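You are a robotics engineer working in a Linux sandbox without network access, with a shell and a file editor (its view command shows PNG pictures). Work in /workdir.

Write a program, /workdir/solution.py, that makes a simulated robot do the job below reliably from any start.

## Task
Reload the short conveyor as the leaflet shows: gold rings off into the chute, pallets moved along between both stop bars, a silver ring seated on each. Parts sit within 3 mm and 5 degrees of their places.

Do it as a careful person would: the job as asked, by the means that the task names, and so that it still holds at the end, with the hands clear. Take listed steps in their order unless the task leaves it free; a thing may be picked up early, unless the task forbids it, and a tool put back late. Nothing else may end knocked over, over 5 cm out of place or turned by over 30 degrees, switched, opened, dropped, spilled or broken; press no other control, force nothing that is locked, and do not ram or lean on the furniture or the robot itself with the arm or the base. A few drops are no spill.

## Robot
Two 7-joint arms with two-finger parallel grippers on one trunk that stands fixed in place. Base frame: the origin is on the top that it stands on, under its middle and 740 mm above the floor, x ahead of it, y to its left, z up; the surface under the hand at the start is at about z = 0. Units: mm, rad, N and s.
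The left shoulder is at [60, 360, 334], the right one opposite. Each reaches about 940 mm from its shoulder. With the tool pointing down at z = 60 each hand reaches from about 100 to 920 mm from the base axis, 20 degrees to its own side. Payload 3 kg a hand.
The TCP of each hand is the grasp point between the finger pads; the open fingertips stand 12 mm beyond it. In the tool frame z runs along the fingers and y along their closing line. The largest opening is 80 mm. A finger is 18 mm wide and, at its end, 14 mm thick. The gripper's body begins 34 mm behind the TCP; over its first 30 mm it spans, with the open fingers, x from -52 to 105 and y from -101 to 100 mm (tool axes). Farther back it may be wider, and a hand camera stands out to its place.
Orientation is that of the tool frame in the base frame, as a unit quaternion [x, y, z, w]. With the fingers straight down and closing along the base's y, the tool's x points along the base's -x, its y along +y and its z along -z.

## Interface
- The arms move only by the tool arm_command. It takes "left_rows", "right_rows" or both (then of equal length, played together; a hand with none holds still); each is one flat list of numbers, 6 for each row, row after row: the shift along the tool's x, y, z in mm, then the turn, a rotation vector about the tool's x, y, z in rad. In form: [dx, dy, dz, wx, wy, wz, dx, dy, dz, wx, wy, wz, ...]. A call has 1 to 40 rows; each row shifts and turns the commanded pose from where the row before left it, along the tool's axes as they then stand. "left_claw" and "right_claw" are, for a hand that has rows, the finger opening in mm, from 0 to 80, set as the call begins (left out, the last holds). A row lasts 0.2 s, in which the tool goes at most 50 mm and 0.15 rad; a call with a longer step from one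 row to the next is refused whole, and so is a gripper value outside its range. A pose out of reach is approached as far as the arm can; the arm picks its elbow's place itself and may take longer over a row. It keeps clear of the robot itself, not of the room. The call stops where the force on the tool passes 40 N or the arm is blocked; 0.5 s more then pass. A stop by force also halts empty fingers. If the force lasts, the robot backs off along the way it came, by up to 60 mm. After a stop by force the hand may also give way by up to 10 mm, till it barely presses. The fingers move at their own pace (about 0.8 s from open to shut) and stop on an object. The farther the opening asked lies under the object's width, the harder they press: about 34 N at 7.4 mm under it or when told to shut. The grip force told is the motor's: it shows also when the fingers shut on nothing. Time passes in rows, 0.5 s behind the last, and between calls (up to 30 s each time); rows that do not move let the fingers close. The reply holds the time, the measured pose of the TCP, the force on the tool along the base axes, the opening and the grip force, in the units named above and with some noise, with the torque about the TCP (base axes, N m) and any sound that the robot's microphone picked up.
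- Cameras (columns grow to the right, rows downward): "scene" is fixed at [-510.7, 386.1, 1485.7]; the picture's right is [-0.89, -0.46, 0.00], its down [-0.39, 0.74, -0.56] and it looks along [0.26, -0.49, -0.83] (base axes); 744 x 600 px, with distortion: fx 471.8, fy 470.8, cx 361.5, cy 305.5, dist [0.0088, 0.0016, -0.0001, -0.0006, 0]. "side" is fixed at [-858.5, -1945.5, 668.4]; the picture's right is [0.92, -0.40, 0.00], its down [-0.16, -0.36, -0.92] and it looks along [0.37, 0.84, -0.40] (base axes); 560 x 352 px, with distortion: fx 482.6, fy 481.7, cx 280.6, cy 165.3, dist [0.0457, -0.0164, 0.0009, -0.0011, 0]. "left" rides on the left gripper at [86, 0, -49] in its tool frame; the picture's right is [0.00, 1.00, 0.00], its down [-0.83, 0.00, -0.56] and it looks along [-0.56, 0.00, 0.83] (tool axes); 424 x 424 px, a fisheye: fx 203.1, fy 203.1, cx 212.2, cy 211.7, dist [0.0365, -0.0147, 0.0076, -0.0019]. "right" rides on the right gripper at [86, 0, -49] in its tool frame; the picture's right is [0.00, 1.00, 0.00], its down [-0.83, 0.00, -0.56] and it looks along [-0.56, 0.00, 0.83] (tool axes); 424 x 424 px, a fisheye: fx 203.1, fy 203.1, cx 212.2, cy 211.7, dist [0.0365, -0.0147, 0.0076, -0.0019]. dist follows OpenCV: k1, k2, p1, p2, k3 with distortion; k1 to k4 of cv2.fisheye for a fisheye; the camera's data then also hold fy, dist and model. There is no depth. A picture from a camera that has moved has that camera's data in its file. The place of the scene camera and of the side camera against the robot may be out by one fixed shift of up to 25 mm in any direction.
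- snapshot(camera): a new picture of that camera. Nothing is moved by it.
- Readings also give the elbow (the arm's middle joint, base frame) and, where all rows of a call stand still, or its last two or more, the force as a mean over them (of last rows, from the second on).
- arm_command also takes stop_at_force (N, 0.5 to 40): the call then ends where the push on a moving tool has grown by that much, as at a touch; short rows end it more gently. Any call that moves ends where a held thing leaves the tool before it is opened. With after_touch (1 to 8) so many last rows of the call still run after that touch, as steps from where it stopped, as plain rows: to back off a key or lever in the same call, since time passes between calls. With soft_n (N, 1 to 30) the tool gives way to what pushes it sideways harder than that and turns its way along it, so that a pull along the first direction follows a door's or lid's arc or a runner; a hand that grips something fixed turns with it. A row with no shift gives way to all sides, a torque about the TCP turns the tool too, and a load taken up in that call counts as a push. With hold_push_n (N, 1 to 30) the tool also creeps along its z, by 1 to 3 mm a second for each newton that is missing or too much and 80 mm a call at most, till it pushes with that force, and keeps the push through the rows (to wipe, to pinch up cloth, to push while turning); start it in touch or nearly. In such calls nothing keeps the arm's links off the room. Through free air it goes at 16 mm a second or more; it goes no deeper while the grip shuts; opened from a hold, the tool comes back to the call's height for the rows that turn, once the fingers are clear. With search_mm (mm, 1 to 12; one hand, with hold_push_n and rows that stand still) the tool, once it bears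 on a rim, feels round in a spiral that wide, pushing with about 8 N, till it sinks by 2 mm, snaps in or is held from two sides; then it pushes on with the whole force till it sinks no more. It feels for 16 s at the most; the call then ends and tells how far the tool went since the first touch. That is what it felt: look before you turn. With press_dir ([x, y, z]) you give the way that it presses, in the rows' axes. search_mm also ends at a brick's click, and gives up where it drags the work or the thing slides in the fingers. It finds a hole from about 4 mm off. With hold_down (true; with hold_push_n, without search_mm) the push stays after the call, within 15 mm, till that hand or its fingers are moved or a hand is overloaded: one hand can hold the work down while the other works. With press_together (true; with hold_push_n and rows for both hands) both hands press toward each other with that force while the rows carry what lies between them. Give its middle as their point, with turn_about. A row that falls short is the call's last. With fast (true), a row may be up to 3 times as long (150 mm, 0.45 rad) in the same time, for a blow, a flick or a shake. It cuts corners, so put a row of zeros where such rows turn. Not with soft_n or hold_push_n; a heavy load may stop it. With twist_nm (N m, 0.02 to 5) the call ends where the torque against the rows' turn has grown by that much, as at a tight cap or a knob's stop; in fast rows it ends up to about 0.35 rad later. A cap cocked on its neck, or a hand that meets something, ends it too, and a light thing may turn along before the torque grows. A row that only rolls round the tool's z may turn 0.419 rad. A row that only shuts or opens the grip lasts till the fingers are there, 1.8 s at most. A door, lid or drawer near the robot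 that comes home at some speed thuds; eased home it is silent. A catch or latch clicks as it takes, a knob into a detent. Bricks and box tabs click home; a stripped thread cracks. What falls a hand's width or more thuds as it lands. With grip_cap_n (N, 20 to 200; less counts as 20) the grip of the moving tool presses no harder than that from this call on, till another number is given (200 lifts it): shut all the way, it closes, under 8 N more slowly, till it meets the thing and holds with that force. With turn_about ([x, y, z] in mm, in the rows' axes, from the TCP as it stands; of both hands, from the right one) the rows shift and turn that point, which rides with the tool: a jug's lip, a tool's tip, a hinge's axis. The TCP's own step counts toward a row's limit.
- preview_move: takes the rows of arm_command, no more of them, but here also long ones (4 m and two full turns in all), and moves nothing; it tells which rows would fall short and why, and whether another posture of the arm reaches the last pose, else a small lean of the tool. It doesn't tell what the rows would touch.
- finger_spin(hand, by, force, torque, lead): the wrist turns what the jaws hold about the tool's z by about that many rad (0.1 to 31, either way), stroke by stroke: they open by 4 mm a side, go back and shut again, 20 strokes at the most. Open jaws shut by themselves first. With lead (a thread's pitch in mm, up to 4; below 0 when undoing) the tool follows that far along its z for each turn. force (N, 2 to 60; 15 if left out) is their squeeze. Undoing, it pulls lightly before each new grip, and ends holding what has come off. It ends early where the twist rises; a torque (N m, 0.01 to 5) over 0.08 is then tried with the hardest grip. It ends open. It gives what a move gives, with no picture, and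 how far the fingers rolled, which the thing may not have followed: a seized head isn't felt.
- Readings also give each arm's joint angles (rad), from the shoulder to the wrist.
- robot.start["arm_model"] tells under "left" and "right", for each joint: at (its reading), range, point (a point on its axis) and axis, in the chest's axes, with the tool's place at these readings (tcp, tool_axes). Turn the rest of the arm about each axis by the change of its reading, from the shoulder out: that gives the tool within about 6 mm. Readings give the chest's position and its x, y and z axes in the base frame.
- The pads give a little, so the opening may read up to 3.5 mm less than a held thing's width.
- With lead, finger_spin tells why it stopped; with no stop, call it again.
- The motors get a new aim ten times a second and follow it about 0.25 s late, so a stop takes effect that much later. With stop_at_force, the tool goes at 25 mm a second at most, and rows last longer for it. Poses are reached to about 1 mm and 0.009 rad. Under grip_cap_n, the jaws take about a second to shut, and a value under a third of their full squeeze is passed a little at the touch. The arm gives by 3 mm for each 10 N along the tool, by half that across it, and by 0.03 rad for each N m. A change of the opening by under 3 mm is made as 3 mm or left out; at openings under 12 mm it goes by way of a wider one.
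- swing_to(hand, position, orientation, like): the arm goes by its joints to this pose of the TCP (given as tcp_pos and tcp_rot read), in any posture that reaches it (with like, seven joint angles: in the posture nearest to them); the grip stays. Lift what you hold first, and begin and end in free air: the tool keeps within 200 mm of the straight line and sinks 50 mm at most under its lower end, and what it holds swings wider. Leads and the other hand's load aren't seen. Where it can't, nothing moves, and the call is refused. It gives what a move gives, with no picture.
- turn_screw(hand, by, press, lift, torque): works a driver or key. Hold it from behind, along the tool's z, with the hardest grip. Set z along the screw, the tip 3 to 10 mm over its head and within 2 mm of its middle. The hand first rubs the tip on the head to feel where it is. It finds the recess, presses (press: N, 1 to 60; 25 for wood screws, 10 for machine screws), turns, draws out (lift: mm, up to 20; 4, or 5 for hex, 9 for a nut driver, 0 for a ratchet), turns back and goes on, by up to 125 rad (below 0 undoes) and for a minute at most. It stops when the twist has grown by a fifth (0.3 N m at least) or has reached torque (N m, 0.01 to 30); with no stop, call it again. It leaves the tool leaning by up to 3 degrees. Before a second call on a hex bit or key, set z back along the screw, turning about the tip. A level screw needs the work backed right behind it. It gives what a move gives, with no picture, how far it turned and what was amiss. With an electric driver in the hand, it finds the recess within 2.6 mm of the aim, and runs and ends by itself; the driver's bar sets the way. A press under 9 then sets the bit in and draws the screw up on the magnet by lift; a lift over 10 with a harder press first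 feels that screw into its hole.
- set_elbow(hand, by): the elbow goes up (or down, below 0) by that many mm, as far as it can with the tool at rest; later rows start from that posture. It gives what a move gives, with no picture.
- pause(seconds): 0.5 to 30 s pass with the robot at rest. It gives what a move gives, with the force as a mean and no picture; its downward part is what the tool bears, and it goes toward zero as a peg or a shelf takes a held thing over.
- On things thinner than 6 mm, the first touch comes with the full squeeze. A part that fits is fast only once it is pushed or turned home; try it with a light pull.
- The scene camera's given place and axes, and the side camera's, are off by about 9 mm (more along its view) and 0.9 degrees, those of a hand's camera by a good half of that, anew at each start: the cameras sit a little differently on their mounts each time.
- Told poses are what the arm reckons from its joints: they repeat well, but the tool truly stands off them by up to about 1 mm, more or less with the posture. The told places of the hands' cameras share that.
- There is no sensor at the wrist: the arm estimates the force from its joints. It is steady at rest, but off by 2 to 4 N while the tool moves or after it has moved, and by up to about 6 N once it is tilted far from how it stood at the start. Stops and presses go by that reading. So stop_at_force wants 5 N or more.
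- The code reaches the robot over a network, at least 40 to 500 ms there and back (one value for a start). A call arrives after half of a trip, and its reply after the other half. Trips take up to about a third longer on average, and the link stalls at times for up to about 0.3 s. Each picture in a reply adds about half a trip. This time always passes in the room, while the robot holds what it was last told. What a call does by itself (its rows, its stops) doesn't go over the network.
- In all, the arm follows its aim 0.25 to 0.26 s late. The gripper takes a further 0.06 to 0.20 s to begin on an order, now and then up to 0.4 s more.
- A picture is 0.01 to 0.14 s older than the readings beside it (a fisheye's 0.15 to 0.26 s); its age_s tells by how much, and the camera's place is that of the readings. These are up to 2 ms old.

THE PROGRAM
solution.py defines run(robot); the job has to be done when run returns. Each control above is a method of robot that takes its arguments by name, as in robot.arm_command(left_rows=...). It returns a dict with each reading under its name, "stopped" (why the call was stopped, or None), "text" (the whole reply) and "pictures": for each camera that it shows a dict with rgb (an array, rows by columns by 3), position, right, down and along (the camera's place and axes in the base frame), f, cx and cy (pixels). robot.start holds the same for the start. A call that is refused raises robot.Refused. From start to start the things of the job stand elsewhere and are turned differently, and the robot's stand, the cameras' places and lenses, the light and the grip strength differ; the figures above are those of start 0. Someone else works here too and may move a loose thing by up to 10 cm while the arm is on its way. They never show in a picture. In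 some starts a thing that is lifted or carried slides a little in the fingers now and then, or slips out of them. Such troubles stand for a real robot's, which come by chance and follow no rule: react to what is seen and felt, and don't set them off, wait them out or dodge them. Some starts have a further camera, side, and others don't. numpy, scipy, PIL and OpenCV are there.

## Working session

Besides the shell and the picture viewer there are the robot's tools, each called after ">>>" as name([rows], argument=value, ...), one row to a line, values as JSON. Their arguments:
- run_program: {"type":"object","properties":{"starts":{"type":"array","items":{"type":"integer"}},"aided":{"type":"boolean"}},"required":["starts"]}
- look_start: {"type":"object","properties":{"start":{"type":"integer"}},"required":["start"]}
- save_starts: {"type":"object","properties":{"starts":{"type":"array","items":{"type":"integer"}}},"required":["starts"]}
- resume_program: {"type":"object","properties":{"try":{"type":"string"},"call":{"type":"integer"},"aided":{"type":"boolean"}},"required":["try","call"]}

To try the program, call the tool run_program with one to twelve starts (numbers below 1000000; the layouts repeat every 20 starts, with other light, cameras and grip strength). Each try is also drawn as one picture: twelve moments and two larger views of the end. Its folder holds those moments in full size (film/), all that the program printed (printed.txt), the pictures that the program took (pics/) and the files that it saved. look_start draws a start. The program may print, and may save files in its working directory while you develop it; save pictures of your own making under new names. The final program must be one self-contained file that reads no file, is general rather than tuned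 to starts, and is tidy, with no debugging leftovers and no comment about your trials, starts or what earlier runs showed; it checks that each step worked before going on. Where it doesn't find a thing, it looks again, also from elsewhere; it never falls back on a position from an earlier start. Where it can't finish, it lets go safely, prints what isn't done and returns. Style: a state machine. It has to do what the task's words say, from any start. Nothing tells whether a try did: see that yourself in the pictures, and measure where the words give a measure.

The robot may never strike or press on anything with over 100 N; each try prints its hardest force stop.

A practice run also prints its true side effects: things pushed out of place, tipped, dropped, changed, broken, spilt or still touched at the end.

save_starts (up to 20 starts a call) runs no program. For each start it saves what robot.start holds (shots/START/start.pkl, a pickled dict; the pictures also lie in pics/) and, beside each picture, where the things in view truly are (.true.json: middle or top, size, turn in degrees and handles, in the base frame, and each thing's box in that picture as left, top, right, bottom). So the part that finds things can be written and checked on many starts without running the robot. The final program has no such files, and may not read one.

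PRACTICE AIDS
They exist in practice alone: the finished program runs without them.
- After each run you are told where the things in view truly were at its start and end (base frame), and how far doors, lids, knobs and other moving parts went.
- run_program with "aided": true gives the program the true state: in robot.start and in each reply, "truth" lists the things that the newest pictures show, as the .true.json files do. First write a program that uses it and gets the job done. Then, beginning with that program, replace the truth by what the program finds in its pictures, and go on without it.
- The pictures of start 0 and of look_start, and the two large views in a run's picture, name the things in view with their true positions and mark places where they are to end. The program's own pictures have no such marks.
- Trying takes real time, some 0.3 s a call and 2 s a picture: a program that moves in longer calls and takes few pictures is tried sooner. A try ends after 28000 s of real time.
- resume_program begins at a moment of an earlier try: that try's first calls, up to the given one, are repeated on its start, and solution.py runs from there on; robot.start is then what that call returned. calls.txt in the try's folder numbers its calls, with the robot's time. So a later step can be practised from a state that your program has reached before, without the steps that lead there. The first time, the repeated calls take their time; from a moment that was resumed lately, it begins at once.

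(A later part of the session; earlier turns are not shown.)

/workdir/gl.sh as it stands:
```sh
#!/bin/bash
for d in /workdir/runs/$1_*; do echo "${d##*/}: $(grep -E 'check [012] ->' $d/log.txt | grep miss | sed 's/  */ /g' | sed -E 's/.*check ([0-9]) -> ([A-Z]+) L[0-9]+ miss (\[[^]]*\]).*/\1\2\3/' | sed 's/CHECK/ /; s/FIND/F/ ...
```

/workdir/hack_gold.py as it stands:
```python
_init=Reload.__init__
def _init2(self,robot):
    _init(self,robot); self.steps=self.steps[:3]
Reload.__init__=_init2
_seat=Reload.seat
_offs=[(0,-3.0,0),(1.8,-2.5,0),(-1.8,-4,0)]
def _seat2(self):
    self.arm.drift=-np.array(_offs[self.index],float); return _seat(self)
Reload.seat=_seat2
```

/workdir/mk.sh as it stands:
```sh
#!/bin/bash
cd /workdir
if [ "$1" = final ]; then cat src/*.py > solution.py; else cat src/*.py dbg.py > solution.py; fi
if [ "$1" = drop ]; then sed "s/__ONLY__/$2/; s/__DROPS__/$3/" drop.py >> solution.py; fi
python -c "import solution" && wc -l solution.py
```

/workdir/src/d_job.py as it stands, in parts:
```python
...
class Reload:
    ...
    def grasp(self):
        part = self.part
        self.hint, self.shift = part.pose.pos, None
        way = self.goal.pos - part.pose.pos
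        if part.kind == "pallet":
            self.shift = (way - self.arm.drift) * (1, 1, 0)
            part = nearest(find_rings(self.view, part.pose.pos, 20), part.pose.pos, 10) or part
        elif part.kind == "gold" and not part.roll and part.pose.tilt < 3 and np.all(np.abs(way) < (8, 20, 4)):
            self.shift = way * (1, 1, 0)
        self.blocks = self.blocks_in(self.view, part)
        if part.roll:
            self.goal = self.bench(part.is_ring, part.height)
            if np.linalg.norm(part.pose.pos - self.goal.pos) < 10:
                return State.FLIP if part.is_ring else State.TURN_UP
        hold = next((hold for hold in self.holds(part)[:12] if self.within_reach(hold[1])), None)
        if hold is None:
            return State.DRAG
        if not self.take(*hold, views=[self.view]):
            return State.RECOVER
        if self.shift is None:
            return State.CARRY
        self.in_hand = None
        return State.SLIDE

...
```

```bash
cd /workdir; python - <<'E'
p='src/d_job.py'; s=open(p).read()
def rep(a,b):
    global s
    assert s.count(a)==1,a
    s=s.replace(a,b)
rep('''        elif part.kind == "gold" and not part.roll and part.pose.tilt < 3 and np.all(np.abs(way) < (8, 20, 4)):
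''','''        elif part.kind == "gold" and not part.roll and part.pose.tilt < 3 and abs(way[2]) < 4 and np.hypot(*way[:2]) < 20:
''')
s=s.replace('''        elif part.kind == "gold" and not part.roll and part.pose.tilt < 3 and abs(way[2]) < 4 and np.hypot(*way[:2]) < 20:
''','''        elif part.kind == "gold" and lies_beside:
''')
rep('''        way = self.goal.pos - part.pose.pos
        if part.kind == "pallet":
''','''        way = self.goal.pos - part.pose.pos
        lies_beside = not part.roll and part.pose.tilt < 3 and abs(way[2]) < 4 and np.linalg.norm(way) < 20
        if part.kind == "pallet":
''')
open(p,'w').write(s)
E
./mk.sh; cat hack_gold.py >> solution.py; python -c "import solution"; awk 'length>120' src/*.py
```

```text
1550 solution.py
```

>>> run_program(starts=[110,502,310,406])

```text
start 110: the program ran to its end; ended at 324 s after 295 calls; force stops 0; side effects: none; picture: runs/034_start110/film.png
truly, at the start (base frame, mm): gold hub ring middle [308.0, 175.0, 98.0], turned 180.0 degrees; small pallet middle [308.0, 175.0, 71.0], turned -90.0 degrees; silver hub ring middle [469.0, -128.0, 15.0], turned -180.0 degrees; gold hub ring middle [308.0, 285.0, 98.0], turned 180.0 degrees; small pallet middle [308.0, 285.0, 71.0], turned -90.0 degrees; silver hub ring middle [470.0, -218.0, 15.0], turned -180.0 degrees; gold hub ring middle [308.0, 395.0, 98.0], turned 180.0 degrees; small pallet middle [308.0, 395.0, 71.0], turned -90.0 degrees; silver hub ring middle [470.0, -308.0, 15.0], turned -180.0 degrees; red stop bar middle [468.0, 118.0, 24.0], turned -90.0 degrees; yellow stop bar middle [468.0, 62.0, 24.0], turned -90.0 degrees; conveyor leaflet middle [642.0, 60.0, 133.0], turned -90.0 degrees; blank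 tray middle [470.0, -218.0, 6.0], turned -90.0 degrees
truly, at the end (base frame, mm): gold hub ring middle [432.0, 277.0, 61.0], turned 90.0 degrees; small pallet middle [308.0, 175.0, 71.0], turned -90.0 degrees; silver hub ring middle [469.0, -128.0, 15.0], turned -180.0 degrees; gold hub ring middle [432.0, 337.0, 61.0], turned 90.0 degrees; small pallet middle [307.0, 286.0, 71.0], turned -90.0 degrees; silver hub ring middle [470.0, -218.0, 15.0], turned -180.0 degrees; gold hub ring middle [433.0, 398.0, 61.0], turned 90.0 degrees; small pallet middle [308.0, 395.0, 71.0], turned -90.0 degrees; silver hub ring middle [470.0, -308.0, 15.0], turned -180.0 degrees; red stop bar middle [468.0, 118.0, 24.0], turned -90.0 degrees; yellow stop bar middle [468.0, 62.0, 24.0], turned -90.0 degrees; accordion spring middle [362.0, -419.0, 15.0], turned -90.0 degrees; accordion spring middle [362.0, -463.0, 15.0], turned -90.0 degrees; accordion spring middle [318.0, -419.0, 15.0], turned -90.0 degrees; accordion spring middle [318.0, -463.0, 15.0], turned -90.0 degrees; clutch roller middle [362.0, -507.0, 15.0], turned -180.0 degrees
The conveyor is reloaded.

start 502: the program ran to its end; ended at 326 s after 293 calls; force stops 0; side effects: none; picture: runs/034_start502/film.png
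truly, at the start (base frame, mm): gold hub ring middle [258.0, 125.0, 98.0], turned 180.0 degrees; small pallet middle [258.0, 125.0, 71.0], turned -90.0 degrees; silver hub ring middle [414.0, -197.0, 15.0], turned -177.0 degrees; gold hub ring middle [258.0, 235.0, 98.0], turned 180.0 degrees; small pallet middle [258.0, 235.0, 71.0], turned -90.0 degrees; silver hub ring middle [419.0, -287.0, 15.0], turned -177.0 degrees; gold hub ring middle [258.0, 345.0, 98.0], turned 180.0 degrees; small pallet middle [258.0, 345.0, 71.0], turned -90.0 degrees; silver hub ring middle [423.0, -376.0, 15.0], turned -177.0 degrees; red stop bar middle [418.0, 68.0, 24.0], turned -90.0 degrees; yellow stop bar middle [418.0, 12.0, 24.0], turned -90.0 degrees; conveyor leaflet middle [598.0, -5.0, 133.0], turned -91.0 degrees; blank tray middle [419.0, -287.0, 6.0], turned -87.0 degrees
truly, at the end (base frame, mm): gold hub ring middle [382.0, 227.0, 61.0], turned 90.0 degrees; small pallet middle [258.0, 124.0, 71.0], turned -90.0 degrees; silver hub ring middle [414.0, -197.0, 15.0], turned -177.0 degrees; gold hub ring middle [382.0, 288.0, 61.0], turned 90.0 degrees; small pallet middle [258.0, 234.0, 71.0], turned -90.0 degrees; silver hub ring middle [419.0, -287.0, 15.0], turned -177.0 degrees; gold hub ring middle [381.0, 348.0, 61.0], turned 90.0 degrees; small pallet middle [258.0, 344.0, 71.0], turned -90.0 degrees; silver hub ring middle [423.0, -376.0, 15.0], turned -177.0 degrees; red stop bar middle [418.0, 68.0, 24.0], turned -90.0 degrees; yellow stop bar middle [418.0, 12.0, 24.0], turned -90.0 degrees; accordion spring middle [312.0, -469.0, 15.0], turned -90.0 degrees; accordion spring middle [312.0, -513.0, 15.0], turned -90.0 degrees; accordion spring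 middle [268.0, -469.0, 15.0], turned -90.0 degrees; blank tray middle [419.0, -287.0, 6.0], turned -87.0 degrees; accordion spring middle [268.0, -513.0, 15.0], turned -90.0 degrees
The conveyor is reloaded.

start 310: the program ran to its end; ended at 391 s after 328 calls; force stops 0; side effects: none; picture: runs/034_start310/film.png
truly, at the start (base frame, mm): gold hub ring middle [308.0, 175.0, 98.0], turned 180.0 degrees; small pallet middle [308.0, 175.0, 71.0], turned -90.0 degrees; silver hub ring middle [469.0, -128.0, 15.0], turned -180.0 degrees; gold hub ring middle [308.0, 285.0, 98.0], turned 180.0 degrees; small pallet middle [308.0, 285.0, 71.0], turned -90.0 degrees; silver hub ring middle [470.0, -218.0, 15.0], turned -180.0 degrees; gold hub ring middle [308.0, 395.0, 98.0], turned 180.0 degrees; small pallet middle [308.0, 395.0, 71.0], turned -90.0 degrees; silver hub ring middle [470.0, -308.0, 15.0], turned -180.0 degrees; red stop bar middle [468.0, 118.0, 24.0], turned -90.0 degrees; yellow stop bar middle [468.0, 62.0, 24.0], turned -90.0 degrees; conveyor leaflet middle [642.0, 60.0, 133.0], turned -90.0 degrees; blank tray middle [470.0, -218.0, 6.0], turned -90.0 degrees
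truly, at the end (base frame, mm): gold hub ring middle [432.0, 277.0, 61.0], turned 78.0 degrees; small pallet middle [307.0, 175.0, 71.0], turned -90.0 degrees; silver hub ring middle [469.0, -128.0, 15.0], turned -180.0 degrees; gold hub ring middle [432.0, 337.0, 61.0], turned 90.0 degrees; small pallet middle [308.0, 286.0, 71.0], turned -90.0 degrees; silver hub ring middle [470.0, -218.0, 15.0], turned -180.0 degrees; gold hub ring middle [432.0, 398.0, 61.0], turned 90.0 degrees; small pallet middle [308.0, 395.0, 71.0], turned -90.0 degrees; silver hub ring middle [470.0, -308.0, 15.0], turned -180.0 degrees; red stop bar middle [468.0, 118.0, 24.0], turned -90.0 degrees; yellow stop bar middle [468.0, 62.0, 24.0], turned -90.0 degrees; accordion spring middle [362.0, -419.0, 15.0], turned -90.0 degrees; accordion spring middle [362.0, -463.0, 15.0], turned -90.0 degrees; accordion spring middle [318.0, -419.0, 15.0], turned -90.0 degrees; accordion spring middle [318.0, -463.0, 15.0], turned -90.0 degrees; clutch roller middle [362.0, -507.0, 15.0], turned -180.0 degrees
gold ring 3 into the chute: the part slipped out
The conveyor is reloaded.

start 406: the program ran to its end; ended at 315 s after 300 calls; force stops 0; side effects: none; picture: runs/034_start406/film.png
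truly, at the start (base frame, mm): gold hub ring middle [258.0, 175.0, 98.0], turned 180.0 degrees; small pallet middle [258.0, 175.0, 71.0], turned -90.0 degrees; silver hub ring middle [408.0, -41.0, 15.0], turned 179.0 degrees; gold hub ring middle [258.0, 285.0, 98.0], turned 180.0 degrees; small pallet middle [258.0, 285.0, 71.0], turned -90.0 degrees; silver hub ring middle [406.0, -131.0, 15.0], turned 179.0 degrees; gold hub ring middle [258.0, 395.0, 98.0], turned 180.0 degrees; small pallet middle [258.0, 395.0, 71.0], turned -90.0 degrees; silver hub ring middle [404.0, -221.0, 15.0], turned 179.0 degrees; red stop bar middle [418.0, 118.0, 24.0], turned -90.0 degrees; yellow stop bar middle [418.0, 62.0, 24.0], turned -90.0 degrees; conveyor leaflet middle [593.0, 53.0, 133.0], turned -91.0 degrees; blank tray middle [406.0, -131.0, 6.0], turned -91.0 degrees
truly, at the end (base frame, mm): gold hub ring middle [382.0, 276.0, 61.0], turned 90.0 degrees; small pallet middle [258.0, 175.0, 71.0], turned -90.0 degrees; silver hub ring middle [408.0, -41.0, 15.0], turned 179.0 degrees; gold hub ring middle [382.0, 337.0, 61.0], turned 90.0 degrees; small pallet middle [258.0, 285.0, 71.0], turned -90.0 degrees; silver hub ring middle [406.0, -131.0, 15.0], turned 179.0 degrees; gold hub ring middle [382.0, 398.0, 61.0], turned 90.0 degrees; small pallet middle [258.0, 394.0, 71.0], turned -90.0 degrees; silver hub ring middle [404.0, -221.0, 15.0], turned 179.0 degrees; red stop bar middle [418.0, 118.0, 24.0], turned -90.0 degrees; yellow stop bar middle [418.0, 62.0, 24.0], turned -90.0 degrees; accordion spring middle [312.0, -419.0, 15.0], turned -90.0 degrees; accordion spring middle [312.0, -463.0, 15.0], turned -90.0 degrees; clutch roller middle [312.0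, -507.0, 15.0], turned 180.0 degrees; accordion spring middle [268.0, -419.0, 15.0], turned -90.0 degrees; accordion spring middle [268.0, -463.0, 15.0], turned -90.0 degrees
The conveyor is reloaded.
```

```bash
cd /workdir; ./gl.sh 034; grep -h "SLIDE" runs/034*/log.txt
```

```text
034_start110: 0F[ 3.4 0. -1.6] 0 [ 0.1 0.1 -1.1] 1F[ 3.4 0.9 -1. ] 1 [ 0. -0.5 -0.8] 2F[ 5.9 -2.4 -1.1] 2 [-0.4 -0.4 -0.6] 0 [ 0.1 0. -0.9] 1 [ 0.1 -0.3 -0.5] 2FINISH[-0.2 -0.5 -0.6]  leftstops 0
034_start310: 0F[ 3.6 0.1 -0.6] 0 [-0.5 -0.7 -0.8] 1F[ 3.1 0.9 -0.4] 1 [ 0.3 -0.4 -0.5] 2F[ 5.5 -2.6 -0.8] 2 [ 0.3 -0.5 -0.9] 0 [-0.3 -0.4 -0.4] 1 [ 0.2 -0.3 -0.6] 2FINISH[ 0.3 -0.6 -1. ]  leftstops 1
034_start406: 0F[ 3. -1.8 -1.5] 0 [-0.3 -1. -0.9] 1F[ 3.5 1.1 -1.1] 1 [-0.1 -0.8 -1.1] 2F[ 5. -2.2 -0.7] 2 [-0.2 -1.2 -0.5] 0 [-0.5 -0.7 -0.3] 1 [-0.2 -0.6 -0.7] 2FINISH[-0.2 -0.9 -0.9]  leftstops 0
034_start502: 0F[ 5.5 -1.1 0.2] 0 [-0.5 -1. 0.1] 1F[5.1 1.2 0.2] 1 [-0.7 -1.1 0.6] 2F[ 5.8 -3.5 0.8] 2 [-0.3 -0.3 0.6] 0 [-0.4 -1.1 0.2] 1 [-0.5 -0.9 0.6] 2FINISH[-0.6 -0.4 0.7]  leftstops 0
[124] grasp 0 -> SLIDE L28 gold [124.7 334.5  70.2] tilt 0 yaw -90 roll 0  tcp-top [ 0.6 -0.2  7.8] w 56.5
[207] grasp 1 -> SLIDE L42 gold [125.4 273.9  70.6] tilt 0 yaw -90 roll 0  tcp-top [ 0.3 -0.1  6.1] w 56.5
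[289] grasp 2 -> SLIDE L56 gold [122.4 210.8  70.6] tilt 0 yaw -90 roll 0  tcp-top [ 0.3 -0.1  6.6] w 56.5
[135] grasp 0 -> SLIDE L28 gold [124.1 334.4  71. ] tilt 0 yaw -90 roll 0  tcp-top [ 0.3 -0.2  7.6] w 56.3
[223] grasp 1 -> SLIDE L42 gold [125.1 274.3  71.2] tilt 0 yaw -90 roll 0  tcp-top [ 0.2 -0.   7.6] w 56.3
[355] grasp 2 -> SLIDE L62 gold [121.8 211.1  70.7] tilt 0 yaw -90 roll 0  tcp-top [0.4 0.1 6.4] w 57.8
[124] grasp 0 -> SLIDE L28 gold [122.9 334.   71.1] tilt 0 yaw -90 roll 0  tcp-top [-0.3  0.3  7.1] w 56.5
[202] grasp 1 -> SLIDE L42 gold [125.5 272.6  71.1] tilt 0 yaw -90 roll 0  tcp-top [-0.  -0.7  7.1] w 56.5
[281] grasp 2 -> SLIDE L56 gold [122.2 210.6  71.1] tilt 0 yaw -90 roll 0  tcp-top [-0.  -0.2  7.8] w 56.5
[124] grasp 0 -> SLIDE L28 gold [123.8 332.4  71.4] tilt 0 yaw -90 roll 0  tcp-top [-0.  -0.4  6.1] w 56.5
[206] grasp 1 -> SLIDE L42 gold [125.9 271.5  71.4] tilt 0 yaw -90 roll 0  tcp-top [-0.1 -0.3  7. ] w 56.5
[289] grasp 2 -> SLIDE L56 gold [121.4 210.1  70.9] tilt 0 yaw -90 roll 0  tcp-top [ 1.  -0.1  8.7] w 56.5
```

```bash
cd /workdir; ./mk.sh final; grep -n "open(\|pickle\|truth\|TODO\|debug" solution.py; python -m pyflakes solution.py 2>/dev/null; awk 'length>120' solution.py; cp solution.py final_v1.py; rm -rf src_v3; cp -r src src_v3
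```

```text
1475 solution.py
```

>>> run_program(starts=[600,601,602,603,604,605,606,607,608,609,610,611])

```text
start 600: the program ran to its end; ended at 847 s after 560 calls; force stops 0; side effects: none; picture: runs/035_start600/film.png
truly, at the start (base frame, mm): gold hub ring middle [308.0, 175.0, 98.0], turned 180.0 degrees; small pallet middle [308.0, 175.0, 71.0], turned -90.0 degrees; silver hub ring middle [474.0, -139.0, 15.0], turned 178.0 degrees; gold hub ring middle [308.0, 285.0, 98.0], turned 180.0 degrees; small pallet middle [308.0, 285.0, 71.0], turned -90.0 degrees; silver hub ring middle [471.0, -229.0, 15.0], turned 178.0 degrees; gold hub ring middle [310.0, 399.0, 98.0], turned 180.0 degrees; small pallet middle [310.0, 399.0, 71.0], turned -90.0 degrees; silver hub ring middle [469.0, -319.0, 15.0], turned 178.0 degrees; red stop bar middle [468.0, 118.0, 24.0], turned -90.0 degrees; yellow stop bar middle [468.0, 62.0, 24.0], turned -90.0 degrees; conveyor leaflet middle [648.0, 45.0, 133.0], turned -91.0 degrees; blank tray middle [471.0, -229.0, 6.0], turned -92.0 degrees; accordion spring middle [362.0, -419.0, 15.0], turned -90.0 degrees
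truly, at the end (base frame, mm): gold hub ring middle [433.0, 277.0, 61.0], turned 90.0 degrees; small pallet middle [308.0, -225.0, 71.0], turned -90.0 degrees; silver hub ring middle [308.0, -121.0, 98.0], turned 179.0 degrees; gold hub ring middle [432.0, 338.0, 61.0], turned 90.0 degrees; small pallet middle [308.0, -121.0, 71.0], turned -90.0 degrees; silver hub ring middle [308.0, -225.0, 98.0], turned 179.0 degrees; gold hub ring middle [432.0, 398.0, 61.0], turned 90.0 degrees; small pallet middle [308.0, -16.0, 71.0], turned -90.0 degrees; silver hub ring middle [309.0, -16.0, 98.0], turned 179.0 degrees; red stop bar middle [308.0, -285.0, 66.0], turned -90.0 degrees; yellow stop bar middle [308.0, 48.0, 66.0], turned -90.0 degrees; accordion spring middle [362.0, -419.0, 15.0], turned -90.0 degrees; accordion spring middle [362.0, -463.0, 15.0], turned -90.0 degrees; accordion spring middle [318.0, -463.0, 15.0], turned -90.0 degrees; clutch roller middle [362.0, -507.0, 15.0], turned -180.0 degrees; clutch roller middle [318.0, -507.0, 15.0], turned -180.0 degrees
The conveyor is reloaded.

start 601: the program ran to its end; ended at 718 s after 610 calls; force stops 0; side effects: none; picture: runs/035_start601/film.png
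truly, at the start (base frame, mm): gold hub ring middle [308.0, 175.0, 98.0], turned 180.0 degrees; small pallet middle [308.0, 175.0, 71.0], turned -90.0 degrees; silver hub ring middle [455.0, -126.0, 15.0], turned -179.0 degrees; gold hub ring middle [308.0, 285.0, 98.0], turned 180.0 degrees; small pallet middle [308.0, 285.0, 71.0], turned -90.0 degrees; silver hub ring middle [457.0, -216.0, 15.0], turned -179.0 degrees; gold hub ring middle [308.0, 395.0, 98.0], turned 180.0 degrees; small pallet middle [308.0, 395.0, 71.0], turned -90.0 degrees; silver hub ring middle [458.0, -306.0, 15.0], turned -179.0 degrees; red stop bar middle [468.0, 118.0, 24.0], turned -90.0 degrees; yellow stop bar middle [468.0, 62.0, 24.0], turned -90.0 degrees; conveyor leaflet middle [642.0, 60.0, 133.0], turned -90.0 degrees; blank tray middle [457.0, -216.0, 6.0], turned -89.0 degrees
truly, at the end (base frame, mm): gold hub ring middle [432.0, 275.0, 61.0], turned 90.0 degrees; small pallet middle [307.0, -225.0, 71.0], turned -90.0 degrees; silver hub ring middle [309.0, -121.0, 98.0], turned -179.0 degrees; gold hub ring middle [434.0, 337.0, 61.0], turned 90.0 degrees; small pallet middle [309.0, -121.0, 71.0], turned -90.0 degrees; silver hub ring middle [307.0, -225.0, 98.0], turned -179.0 degrees; gold hub ring middle [433.0, 397.0, 61.0], turned 90.0 degrees; small pallet middle [309.0, -16.0, 71.0], turned -90.0 degrees; silver hub ring middle [309.0, -16.0, 98.0], turned -180.0 degrees; red stop bar middle [308.0, -285.0, 66.0], turned -90.0 degrees; yellow stop bar middle [308.0, 47.0, 66.0], turned -90.0 degrees; accordion spring middle [362.0, -419.0, 15.0], turned -90.0 degrees; accordion spring middle [362.0, -463.0, 15.0], turned -90.0 degrees; accordion spring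 middle [318.0, -419.0, 15.0], turned -90.0 degrees; accordion spring middle [318.0, -463.0, 15.0], turned -90.0 degrees; clutch roller middle [362.0, -507.0, 15.0], turned -180.0 degrees
The conveyor is reloaded.

start 602: the program ran to its end; ended at 775 s after 625 calls; force stops 0; side effects: none; picture: runs/035_start602/film.png
truly, at the start (base frame, mm): gold hub ring middle [258.0, 125.0, 98.0], turned 180.0 degrees; small pallet middle [258.0, 125.0, 71.0], turned -90.0 degrees; silver hub ring middle [414.0, -197.0, 15.0], turned -177.0 degrees; gold hub ring middle [258.0, 235.0, 98.0], turned 180.0 degrees; small pallet middle [258.0, 235.0, 71.0], turned -90.0 degrees; silver hub ring middle [419.0, -287.0, 15.0], turned -177.0 degrees; gold hub ring middle [258.0, 345.0, 98.0], turned 180.0 degrees; small pallet middle [258.0, 345.0, 71.0], turned -90.0 degrees; silver hub ring middle [423.0, -376.0, 15.0], turned -177.0 degrees; red stop bar middle [418.0, 68.0, 24.0], turned -90.0 degrees; yellow stop bar middle [418.0, 12.0, 24.0], turned -90.0 degrees; conveyor leaflet middle [598.0, -5.0, 133.0], turned -91.0 degrees; blank tray middle [419.0, -287.0, 6.0], turned -87.0 degrees
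truly, at the end (base frame, mm): gold hub ring middle [381.0, 227.0, 61.0], turned 90.0 degrees; small pallet middle [258.0, -275.0, 71.0], turned -90.0 degrees; silver hub ring middle [259.0, -170.0, 98.0], turned 180.0 degrees; gold hub ring middle [382.0, 289.0, 61.0], turned 91.0 degrees; small pallet middle [259.0, -170.0, 71.0], turned -90.0 degrees; silver hub ring middle [258.0, -275.0, 98.0], turned -180.0 degrees; gold hub ring middle [381.0, 349.0, 61.0], turned 90.0 degrees; small pallet middle [258.0, -66.0, 71.0], turned -90.0 degrees; silver hub ring middle [258.0, -66.0, 98.0], turned -179.0 degrees; red stop bar middle [258.0, -335.0, 66.0], turned -90.0 degrees; yellow stop bar middle [258.0, -3.0, 66.0], turned -90.0 degrees; accordion spring middle [312.0, -469.0, 15.0], turned -90.0 degrees; accordion spring middle [312.0, -513.0, 15.0], turned -90.0 degrees; accordion spring middle [268.0, -469.0, 15.0], turned -90.0 degrees; blank tray middle [418.0, -285.0, 6.0], turned -87.0 degrees; accordion spring middle [268.0, -513.0, 15.0], turned -90.0 degrees
yellow stop bar into its holes: the part slipped out
The conveyor is reloaded.

start 603: the program ran to its end; ended at 617 s after 557 calls; force stops 0; side effects: none; picture: runs/035_start603/film.png
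truly, at the start (base frame, mm): gold hub ring middle [308.0, 75.0, 98.0], turned 180.0 degrees; small pallet middle [308.0, 75.0, 71.0], turned -90.0 degrees; silver hub ring middle [420.0, -164.0, 15.0], turned -169.0 degrees; gold hub ring middle [308.0, 185.0, 98.0], turned 180.0 degrees; small pallet middle [308.0, 185.0, 71.0], turned -90.0 degrees; silver hub ring middle [438.0, -252.0, 15.0], turned -169.0 degrees; gold hub ring middle [308.0, 295.0, 98.0], turned 180.0 degrees; small pallet middle [308.0, 295.0, 71.0], turned -90.0 degrees; silver hub ring middle [455.0, -340.0, 15.0], turned -169.0 degrees; red stop bar middle [468.0, 18.0, 24.0], turned -90.0 degrees; yellow stop bar middle [468.0, -38.0, 24.0], turned -90.0 degrees; conveyor leaflet middle [642.0, -40.0, 133.0], turned -90.0 degrees; blank tray middle [438.0, -252.0, 6.0], turned -79.0 degrees
truly, at the end (base frame, mm): gold hub ring middle [433.0, 176.0, 61.0], turned 90.0 degrees; small pallet middle [308.0, -324.0, 71.0], turned -90.0 degrees; silver hub ring middle [309.0, -220.0, 98.0], turned -167.0 degrees; gold hub ring middle [433.0, 237.0, 61.0], turned 90.0 degrees; small pallet middle [309.0, -220.0, 71.0], turned -90.0 degrees; silver hub ring middle [307.0, -115.0, 98.0], turned -168.0 degrees; gold hub ring middle [433.0, 297.0, 61.0], turned 91.0 degrees; small pallet middle [308.0, -115.0, 71.0], turned -90.0 degrees; silver hub ring middle [308.0, -324.0, 98.0], turned -168.0 degrees; red stop bar middle [308.0, -385.0, 66.0], turned -90.0 degrees; yellow stop bar middle [308.0, -53.0, 66.0], turned -90.0 degrees; accordion spring middle [362.0, -519.0, 15.0], turned -90.0 degrees; accordion spring middle [318.0, -519.0, 15.0], turned -90.0 degrees; accordion spring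 middle [362.0, -563.0, 15.0], turned -90.0 degrees; accordion spring middle [274.0, -519.0, 15.0], turned -90.0 degrees; accordion spring middle [318.0, -563.0, 15.0], turned -90.0 degrees
The conveyor is reloaded.

start 604: the program ran to its end; ended at 671 s after 555 calls; force stops 0; side effects: none; picture: runs/035_start604/film.png
truly, at the start (base frame, mm): gold hub ring middle [258.0, 125.0, 98.0], turned 180.0 degrees; small pallet middle [258.0, 125.0, 71.0], turned -90.0 degrees; silver hub ring middle [385.0, -154.0, 15.0], turned -175.0 degrees; gold hub ring middle [258.0, 235.0, 98.0], turned 180.0 degrees; small pallet middle [258.0, 235.0, 71.0], turned -90.0 degrees; silver hub ring middle [393.0, -243.0, 15.0], turned -175.0 degrees; silver hub ring middle [401.0, -333.0, 15.0], turned -175.0 degrees; red stop bar middle [418.0, 68.0, 24.0], turned -90.0 degrees; yellow stop bar middle [418.0, 12.0, 24.0], turned -90.0 degrees; conveyor leaflet middle [596.0, -28.0, 133.0], turned -89.0 degrees; blank tray middle [393.0, -243.0, 6.0], turned -85.0 degrees
truly, at the end (base frame, mm): gold hub ring middle [383.0, 227.0, 61.0], turned 90.0 degrees; small pallet middle [258.0, -274.0, 71.0], turned -90.0 degrees; silver hub ring middle [258.0, -170.0, 98.0], turned -175.0 degrees; gold hub ring middle [383.0, 288.0, 61.0], turned 90.0 degrees; small pallet middle [258.0, -170.0, 71.0], turned -90.0 degrees; silver hub ring middle [258.0, -274.0, 98.0], turned -175.0 degrees; small pallet middle [259.0, -65.0, 71.0], turned -90.0 degrees; silver hub ring middle [259.0, -65.0, 98.0], turned -175.0 degrees; red stop bar middle [258.0, -335.0, 66.0], turned -90.0 degrees; yellow stop bar middle [258.0, -3.0, 66.0], turned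 -90.0 degrees; accordion spring middle [312.0, -469.0, 15.0], turned -90.0 degrees; accordion spring middle [312.0, -513.0, 15.0], turned -90.0 degrees; accordion spring middle [268.0, -469.0, 15.0], turned -90.0 degrees; accordion spring middle [268.0, -513.0, 15.0], turned -90.0 degrees; clutch roller middle [312.0, -557.0, 15.0], turned 180.0 degrees; accordion spring middle [224.0, -469.0, 15.0], turned -90.0 degrees
The conveyor is reloaded.

start 605: the program ran to its end; ended at 854 s after 570 calls; force stops 0; side effects: none; picture: runs/035_start605/film.png
truly, at the start (base frame, mm): gold hub ring middle [258.0, 125.0, 98.0], turned 180.0 degrees; small pallet middle [258.0, 125.0, 71.0], turned -90.0 degrees; silver hub ring middle [392.0, -159.0, 15.0], turned -179.0 degrees; gold hub ring middle [258.0, 235.0, 98.0], turned 180.0 degrees; small pallet middle [258.0, 235.0, 71.0], turned -90.0 degrees; silver hub ring middle [394.0, -249.0, 15.0], turned -179.0 degrees; gold hub ring middle [258.0, 345.0, 98.0], turned 180.0 degrees; small pallet middle [258.0, 345.0, 71.0], turned -90.0 degrees; silver hub ring middle [396.0, -339.0, 15.0], turned -179.0 degrees; red stop bar middle [418.0, 68.0, 24.0], turned -90.0 degrees; yellow stop bar middle [418.0, 12.0, 24.0], turned -90.0 degrees; conveyor leaflet middle [590.0, -1.0, 133.0], turned -90.0 degrees; blank tray middle [394.0, -249.0, 6.0], turned -89.0 degrees
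truly, at the end (base frame, mm): gold hub ring middle [383.0, 226.0, 61.0], turned 90.0 degrees; small pallet middle [257.0, -275.0, 71.0], turned -90.0 degrees; silver hub ring middle [258.0, -171.0, 98.0], turned -180.0 degrees; gold hub ring middle [381.0, 288.0, 61.0], turned 89.0 degrees; small pallet middle [258.0, -171.0, 71.0], turned -90.0 degrees; silver hub ring middle [257.0, -276.0, 98.0], turned -180.0 degrees; gold hub ring middle [383.0, 347.0, 61.0], turned 91.0 degrees; small pallet middle [258.0, -66.0, 71.0], turned -90.0 degrees; silver hub ring middle [258.0, -66.0, 98.0], turned -179.0 degrees; red stop bar middle [258.0, -335.0, 66.0], turned -90.0 degrees; yellow stop bar middle [258.0, -3.0, 66.0], turned -90.0 degrees; accordion spring middle [312.0, -469.0, 15.0], turned -90.0 degrees; accordion spring middle [312.0, -513.0, 15.0], turned -90.0 degrees; accordion spring middle [268.0, -469.0, 15.0], turned -90.0 degrees; accordion spring middle [268.0, -513.0, 15.0], turned -90.0 degrees; clutch roller middle [312.0, -557.0, 15.0], turned 180.0 degrees
The conveyor is reloaded.

start 606: the program ran to its end; ended at 634 s after 558 calls; force stops 0; side effects: none; picture: runs/035_start606/film.png
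truly, at the start (base frame, mm): gold hub ring middle [258.0, 175.0, 98.0], turned 180.0 degrees; small pallet middle [258.0, 175.0, 71.0], turned -90.0 degrees; silver hub ring middle [408.0, -40.0, 15.0], turned 179.0 degrees; gold hub ring middle [258.0, 285.0, 98.0], turned 180.0 degrees; small pallet middle [258.0, 285.0, 71.0], turned -90.0 degrees; silver hub ring middle [406.0, -130.0, 15.0], turned 179.0 degrees; gold hub ring middle [258.0, 395.0, 98.0], turned 180.0 degrees; small pallet middle [258.0, 395.0, 71.0], turned -90.0 degrees; silver hub ring middle [404.0, -220.0, 15.0], turned 179.0 degrees; red stop bar middle [418.0, 118.0, 24.0], turned -90.0 degrees; yellow stop bar middle [418.0, 62.0, 24.0], turned -90.0 degrees; conveyor leaflet middle [593.0, 53.0, 133.0], turned -91.0 degrees; blank tray middle [406.0, -130.0, 6.0], turned -91.0 degrees
truly, at the end (base frame, mm): gold hub ring middle [384.0, 276.0, 61.0], turned 90.0 degrees; small pallet middle [258.0, -225.0, 71.0], turned -90.0 degrees; silver hub ring middle [256.0, -16.0, 98.0], turned -180.0 degrees; gold hub ring middle [383.0, 337.0, 61.0], turned 90.0 degrees; small pallet middle [258.0, -120.0, 71.0], turned -90.0 degrees; silver hub ring middle [257.0, -120.0, 98.0], turned -180.0 degrees; gold hub ring middle [384.0, 397.0, 61.0], turned 90.0 degrees; small pallet middle [256.0, -16.0, 71.0], turned -90.0 degrees; silver hub ring middle [258.0, -225.0, 98.0], turned 180.0 degrees; red stop bar middle [258.0, -285.0, 66.0], turned -90.0 degrees; yellow stop bar middle [258.0, 47.0, 66.0], turned -90.0 degrees; accordion spring middle [312.0, -419.0, 15.0], turned -90.0 degrees; accordion spring middle [312.0, -463.0, 15.0], turned -90.0 degrees; clutch roller middle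 [312.0, -507.0, 15.0], turned -180.0 degrees; accordion spring middle [268.0, -419.0, 15.0], turned -90.0 degrees; accordion spring middle [268.0, -463.0, 15.0], turned -90.0 degrees
The conveyor is reloaded.

start 607: the program ran to its end; ended at 726 s after 666 calls; force stops 0; side effects: none; picture: runs/035_start607/film.png
truly, at the start (base frame, mm): gold hub ring middle [308.0, 125.0, 98.0], turned 180.0 degrees; small pallet middle [308.0, 125.0, 71.0], turned -90.0 degrees; silver hub ring middle [474.0, -160.0, 15.0], turned 174.0 degrees; gold hub ring middle [308.0, 235.0, 98.0], turned 180.0 degrees; small pallet middle [308.0, 235.0, 71.0], turned -90.0 degrees; silver hub ring middle [464.0, -249.0, 15.0], turned 174.0 degrees; gold hub ring middle [308.0, 345.0, 98.0], turned 180.0 degrees; small pallet middle [308.0, 345.0, 71.0], turned -90.0 degrees; silver hub ring middle [454.0, -338.0, 15.0], turned 174.0 degrees; red stop bar middle [468.0, 68.0, 24.0], turned -90.0 degrees; yellow stop bar middle [468.0, 12.0, 24.0], turned -90.0 degrees; conveyor leaflet middle [642.0, 10.0, 133.0], turned -90.0 degrees; blank tray middle [464.0, -249.0, 6.0], turned -96.0 degrees
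truly, at the end (base frame, mm): gold hub ring middle [432.0, 227.0, 61.0], turned 90.0 degrees; small pallet middle [308.0, -275.0, 71.0], turned -90.0 degrees; silver hub ring middle [308.0, -171.0, 98.0], turned 175.0 degrees; gold hub ring middle [433.0, 287.0, 61.0], turned 91.0 degrees; small pallet middle [308.0, -171.0, 71.0], turned -90.0 degrees; silver hub ring middle [308.0, -275.0, 98.0], turned 174.0 degrees; small pallet middle [307.0, -66.0, 71.0], turned -90.0 degrees; silver hub ring middle [307.0, -66.0, 98.0], turned 174.0 degrees; red stop bar middle [308.0, -335.0, 66.0], turned -90.0 degrees; yellow stop bar middle [308.0, -3.0, 66.0], turned -90.0 degrees; accordion spring middle [362.0, -469.0, 15.0], turned -90.0 degrees; accordion spring middle [318.0, -469.0, 15.0], turned -90.0 degrees; accordion spring middle [362.0, -513.0, 15.0], turned -90.0 degrees; accordion spring middle [318.0, -513.0, 15.0], turned -90.0 degrees; accordion spring middle [274.0, -469.0, 15.0], turned -90.0 degrees; clutch roller middle [362.0, -557.0, 15.0], turned -180.0 degrees
The conveyor is reloaded.

start 608: the program ran to its end; ended at 676 s after 598 calls; force stops 0; side effects: none; picture: runs/035_start608/film.png
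truly, at the start (base frame, mm): gold hub ring middle [308.0, 75.0, 98.0], turned 180.0 degrees; small pallet middle [308.0, 75.0, 71.0], turned -90.0 degrees; silver hub ring middle [446.0, -124.0, 15.0], turned -173.0 degrees; gold hub ring middle [308.0, 185.0, 98.0], turned 180.0 degrees; small pallet middle [308.0, 185.0, 71.0], turned -90.0 degrees; silver hub ring middle [457.0, -213.0, 15.0], turned -173.0 degrees; gold hub ring middle [308.0, 295.0, 98.0], turned 180.0 degrees; small pallet middle [308.0, 295.0, 71.0], turned -90.0 degrees; silver hub ring middle [467.0, -303.0, 15.0], turned -173.0 degrees; red stop bar middle [468.0, 18.0, 24.0], turned -90.0 degrees; yellow stop bar middle [468.0, -38.0, 24.0], turned -90.0 degrees; conveyor leaflet middle [650.0, -28.0, 133.0], turned -89.0 degrees; blank tray middle [457.0, -213.0, 6.0], turned -83.0 degrees
truly, at the end (base frame, mm): gold hub ring middle [433.0, 177.0, 61.0], turned 90.0 degrees; small pallet middle [308.0, -325.0, 71.0], turned -90.0 degrees; silver hub ring middle [308.0, -117.0, 98.0], turned -178.0 degrees; gold hub ring middle [433.0, 237.0, 61.0], turned 91.0 degrees; small pallet middle [308.0, -221.0, 71.0], turned -90.0 degrees; silver hub ring middle [308.0, -221.0, 98.0], turned -174.0 degrees; gold hub ring middle [432.0, 297.0, 61.0], turned 90.0 degrees; small pallet middle [308.0, -117.0, 71.0], turned -90.0 degrees; silver hub ring middle [308.0, -325.0, 98.0], turned -173.0 degrees; red stop bar middle [308.0, -385.0, 66.0], turned -90.0 degrees; yellow stop bar middle [308.0, -53.0, 66.0], turned -90.0 degrees; accordion spring middle [362.0, -519.0, 15.0], turned -90.0 degrees; accordion spring middle [318.0, -519.0, 15.0], turned -90.0 degrees; accordion spring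 middle [362.0, -563.0, 15.0], turned -90.0 degrees; accordion spring middle [274.0, -519.0, 15.0], turned -90.0 degrees; accordion spring middle [318.0, -563.0, 15.0], turned -90.0 degrees
The conveyor is reloaded.

start 609: the program ran to its end; ended at 771 s after 555 calls; force stops 0; side effects: none; picture: runs/035_start609/film.png
truly, at the start (base frame, mm): gold hub ring middle [308.0, 75.0, 98.0], turned 180.0 degrees; small pallet middle [308.0, 75.0, 71.0], turned -90.0 degrees; silver hub ring middle [415.0, -161.0, 15.0], turned -166.0 degrees; gold hub ring middle [308.0, 185.0, 98.0], turned 180.0 degrees; small pallet middle [308.0, 185.0, 71.0], turned -90.0 degrees; silver hub ring middle [436.0, -249.0, 15.0], turned -166.0 degrees; gold hub ring middle [308.0, 295.0, 98.0], turned 180.0 degrees; small pallet middle [308.0, 295.0, 71.0], turned -90.0 degrees; silver hub ring middle [458.0, -336.0, 15.0], turned -166.0 degrees; red stop bar middle [468.0, 18.0, 24.0], turned -90.0 degrees; yellow stop bar middle [468.0, -38.0, 24.0], turned -90.0 degrees; blank tray middle [436.0, -249.0, 6.0], turned -76.0 degrees; conveyor leaflet middle [649.0, -40.0, 133.0], turned -90.0 degrees; accordion spring middle [362.0, -519.0, 15.0], turned -90.0 degrees
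truly, at the end (base frame, mm): gold hub ring middle [433.0, 177.0, 61.0], turned 90.0 degrees; small pallet middle [308.0, -325.0, 71.0], turned -90.0 degrees; silver hub ring middle [308.0, -220.0, 98.0], turned -166.0 degrees; gold hub ring middle [432.0, 238.0, 61.0], turned 90.0 degrees; small pallet middle [308.0, -220.0, 71.0], turned -90.0 degrees; silver hub ring middle [308.0, -324.0, 98.0], turned -166.0 degrees; gold hub ring middle [433.0, 298.0, 61.0], turned 90.0 degrees; small pallet middle [309.0, -116.0, 71.0], turned -90.0 degrees; silver hub ring middle [309.0, -116.0, 98.0], turned -165.0 degrees; red stop bar middle [308.0, -385.0, 66.0], turned -90.0 degrees; yellow stop bar middle [308.0, -53.0, 66.0], turned -90.0 degrees; accordion spring middle [362.0, -519.0, 15.0], turned -90.0 degrees; accordion spring middle [318.0, -519.0, 15.0], turned -90.0 degrees; accordion spring middle [362.0, -563.0, 15.0], turned -90.0 degrees; accordion spring middle [274.0, -519.0, 15.0], turned -90.0 degrees; accordion spring middle [318.0, -563.0, 15.0], turned -90.0 degrees
The conveyor is reloaded.

start 610: the program ran to its end; ended at 782 s after 590 calls; force stops 0; side effects: none; picture: runs/035_start610/film.png
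truly, at the start (base frame, mm): gold hub ring middle [308.0, 175.0, 98.0], turned 180.0 degrees; small pallet middle [308.0, 175.0, 71.0], turned -90.0 degrees; silver hub ring middle [469.0, -128.0, 15.0], turned -180.0 degrees; gold hub ring middle [308.0, 285.0, 98.0], turned 180.0 degrees; small pallet middle [308.0, 285.0, 71.0], turned -90.0 degrees; silver hub ring middle [470.0, -218.0, 15.0], turned -180.0 degrees; gold hub ring middle [308.0, 395.0, 98.0], turned 180.0 degrees; small pallet middle [308.0, 395.0, 71.0], turned -90.0 degrees; silver hub ring middle [470.0, -308.0, 15.0], turned -180.0 degrees; red stop bar middle [468.0, 118.0, 24.0], turned -90.0 degrees; yellow stop bar middle [468.0, 62.0, 24.0], turned -90.0 degrees; conveyor leaflet middle [642.0, 60.0, 133.0], turned -90.0 degrees; blank tray middle [470.0, -218.0, 6.0], turned -90.0 degrees
truly, at the end (base frame, mm): gold hub ring middle [434.0, 277.0, 61.0], turned 91.0 degrees; small pallet middle [307.0, -225.0, 71.0], turned -90.0 degrees; silver hub ring middle [307.0, -120.0, 98.0], turned 180.0 degrees; gold hub ring middle [433.0, 337.0, 61.0], turned 90.0 degrees; small pallet middle [307.0, -120.0, 71.0], turned -90.0 degrees; silver hub ring middle [307.0, -225.0, 98.0], turned 180.0 degrees; gold hub ring middle [434.0, 399.0, 61.0], turned 90.0 degrees; small pallet middle [308.0, -16.0, 71.0], turned -90.0 degrees; silver hub ring middle [308.0, -16.0, 98.0], turned -180.0 degrees; red stop bar middle [308.0, -285.0, 66.0], turned -90.0 degrees; yellow stop bar middle [308.0, 47.0, 66.0], turned -90.0 degrees; accordion spring middle [362.0, -419.0, 15.0], turned -90.0 degrees; accordion spring middle [362.0, -463.0, 15.0], turned -90.0 degrees; accordion spring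 middle [318.0, -419.0, 15.0], turned -90.0 degrees; accordion spring middle [318.0, -463.0, 15.0], turned -90.0 degrees; clutch roller middle [362.0, -507.0, 15.0], turned 180.0 degrees
yellow stop bar into its holes: the part slipped out
The conveyor is reloaded.

start 611: the program ran to its end; ended at 798 s after 577 calls; force stops 0; side effects: none; picture: runs/035_start611/film.png
truly, at the start (base frame, mm): gold hub ring middle [258.0, 175.0, 98.0], turned 180.0 degrees; small pallet middle [258.0, 175.0, 71.0], turned -90.0 degrees; silver hub ring middle [413.0, -137.0, 15.0], turned 175.0 degrees; gold hub ring middle [258.0, 285.0, 98.0], turned 180.0 degrees; small pallet middle [258.0, 285.0, 71.0], turned -90.0 degrees; silver hub ring middle [406.0, -227.0, 15.0], turned 175.0 degrees; gold hub ring middle [258.0, 395.0, 98.0], turned 180.0 degrees; small pallet middle [258.0, 395.0, 71.0], turned -90.0 degrees; silver hub ring middle [398.0, -317.0, 15.0], turned 175.0 degrees; red stop bar middle [418.0, 118.0, 24.0], turned -90.0 degrees; yellow stop bar middle [418.0, 62.0, 24.0], turned -90.0 degrees; conveyor leaflet middle [600.0, 41.0, 133.0], turned -90.0 degrees; blank tray middle [406.0, -227.0, 6.0], turned -95.0 degrees
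truly, at the end (base frame, mm): gold hub ring middle [383.0, 276.0, 61.0], turned 90.0 degrees; small pallet middle [258.0, -225.0, 71.0], turned -90.0 degrees; silver hub ring middle [258.0, -121.0, 98.0], turned 176.0 degrees; gold hub ring middle [382.0, 336.0, 61.0], turned 89.0 degrees; small pallet middle [258.0, -121.0, 71.0], turned -90.0 degrees; silver hub ring middle [258.0, -225.0, 98.0], turned 175.0 degrees; gold hub ring middle [383.0, 397.0, 61.0], turned 90.0 degrees; small pallet middle [258.0, -17.0, 71.0], turned -90.0 degrees; silver hub ring middle [258.0, -16.0, 98.0], turned 179.0 degrees; red stop bar middle [258.0, -285.0, 66.0], turned -90.0 degrees; yellow stop bar middle [258.0, 48.0, 66.0], turned -90.0 degrees; accordion spring middle [312.0, -419.0, 15.0], turned -90.0 degrees; accordion spring middle [312.0, -463.0, 15.0], turned -90.0 degrees; clutch roller middle [312.0, -507.0, 15.0], turned -180.0 degrees; accordion spring middle [268.0, -419.0, 15.0], turned -90.0 degrees; accordion spring middle [268.0, -463.0, 15.0], turned -90.0 degrees
The conveyor is reloaded.
```

```bash
cd /workdir; ls runs/035_start604/pics | grep left.png | tail -6; ls runs/035_start607/pics | grep left.png | tail -6; cat runs/035_start604/pics/$(ls runs/035_start604/pics | grep left.json | tail -1); cat tl.py
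```

```text
282_left.png
298_left.png
558_left.png
561_left.png
565_left.png
577_left.png
400_left.png
411_left.png
671_left.png
674_left.png
677_left.png
690_left.png
{"position": [244.7, -62.1, 218.4], "right": [0.0003, 1.0, 0.002], "down": [0.9936, -0.0005, 0.1128], "along": [0.1128, 0.0019, -0.9936], "f": 203.1, "cx": 212.2, "cy": 211.7, "fy": 203.1, "dist": [0.0365, -0.0147, 0.0076, -0.0019], "model": "fisheye", "age_s": 0.236}import sys,pickle,cv2,numpy as np,glob,json
def load(f):
    if f.endswith('.pkl'): return pickle.load(open(f,'rb'))['pic']
    d=json.load(open(f[:-4]+'.json')); d={k:(np.array(v) if isinstance(v,list) else v) for k,v in d.items()}
    d['rgb']=cv2.imread(f)[:,:,::-1].copy(); return d
def project(c,P):
    P=np.asarray(P,float)-c['position']
    x,y,z=P@c['right'],P@c['down'],P@c['along']
    k=c['dist']
    if c['model']=='fisheye':
        r=np.hypot(x,y); th=np.arctan2(r,z); t2=th*th
        d=th*(1+t2*(k[0]+t2*(k[1]+t2*(k[2]+t2*k[3]))))/np.maximum(r,1e-9)
        return np.stack([c['cx']+c['f']*x*d,c['cy']+c['fy']*y*d],-1)
    x,y=x/z,y/z; r2=x*x+y*y; d=1+r2*(k[0]+r2*(k[1]+r2*k[4]))
    return np.stack([c['cx']+c['f']*(x*d+2*k[2]*x*y+k[3]*(r2+2*x*x)),c['cy']+c['fy']*(y*d+k[2]*(r2+2*y*y)+2*k[3]*x*y)],-1)
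def plane(c,o,u,v,nu,nv):
    U,V=np.meshgrid(np.arange(nu),np.arange(nv))
    P=np.array(o,float)+U[...,None]*np.array(u,float)+V[...,None]*np.array(v,float)
    q=project(c,P).astype(np.float32)
    return cv2.remap(c['rgb'],q[...,0],q[...,1],cv2.INTER_CUBIC)
def top(c,z,x0,x1,y0,y1,res=0.5):
    # x up, y left
    return plane(c,[x1,y1,z],[0,-res,0],[-res,0,0],int((y1-y0)/res),int((x1-x0)/res))
def tile(ims,n):
    h=max(i.shape[0] for i in ims); w=max(i.shape[1] for i in ims)
    ims=[np.pad(i,((0,h-i.shape[0]),(0,w-i.shape[1]),(0,0))) for i in ims]
    while len(ims)%n: ims.append(ims[0]*0)
    return np.vstack([np.hstack(ims[i:i+n]) for i in range(0,len(ims),n)])
def save(f,im): cv2.imwrite(f,np.ascontiguousarray(im[:,:,::-1]))
def up(im,k=2): return cv2.resize(im,None,fx=k,fy=k,interpolation=cv2.INTER_CUBIC)
def ray(c,uv):
    uv=np.asarray(uv,float); x=(uv[...,0]-c['cx'])/c['f']; y=(uv[...,1]-c['cy'])/c['fy']
    d=np.hypot(x,y); th=d.copy(); k=c['dist']
    for _ in range(10):
        t2=th*th; th=d/(1+t2*(k[0]+t2*(k[1]+t2*(k[2]+t2*k[3]))))
    s=np.sin(th)/np.maximum(d,1e-9)
    return (x*s)[...,None]*c['right']+(y*s)[...,None]*c['down']+np.cos(th)[...,None]*c['along']
def grid(im,x0,x1,y0,y1,res,step=20):
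    im=im.copy()
    for x in range(int(np.ceil(x0/step))*step,int(x1),step):
        r=int((x1-x)/res); cv2.line(im,(0,r),(8,r),(0,255,255),1); cv2.putText(im,str(x),(10,r+4),0,0.35,(0,255,255),1)
        for y in range(int(np.ceil(y0/step))*step,int(y1),step):
            cv2.circle(im,(int((y1-y)/res),r),1,(0,255,255),-1)
    for y in range(int(np.ceil(y0/step))*step,int(y1),step):
        c=int((y1-y)/res); cv2.line(im,(c,0),(c,8),(0,255,255),1); cv2.putText(im,str(y),(c-10,20),0,0.35,(0,255,255),1)
    return im
def tri(obs):
    A=np.zeros((3,3));b=np.zeros(3)
    for c,uv in obs:
        d=ray(c,uv); d/=np.linalg.norm(d); M=np.eye(3)-np.outer(d,d); A+=M; b+=M@c['position']
    p=np.linalg.solve(A,b)
    return p,[np.round(project(c,p)-uv,2) for c,uv in obs]
```

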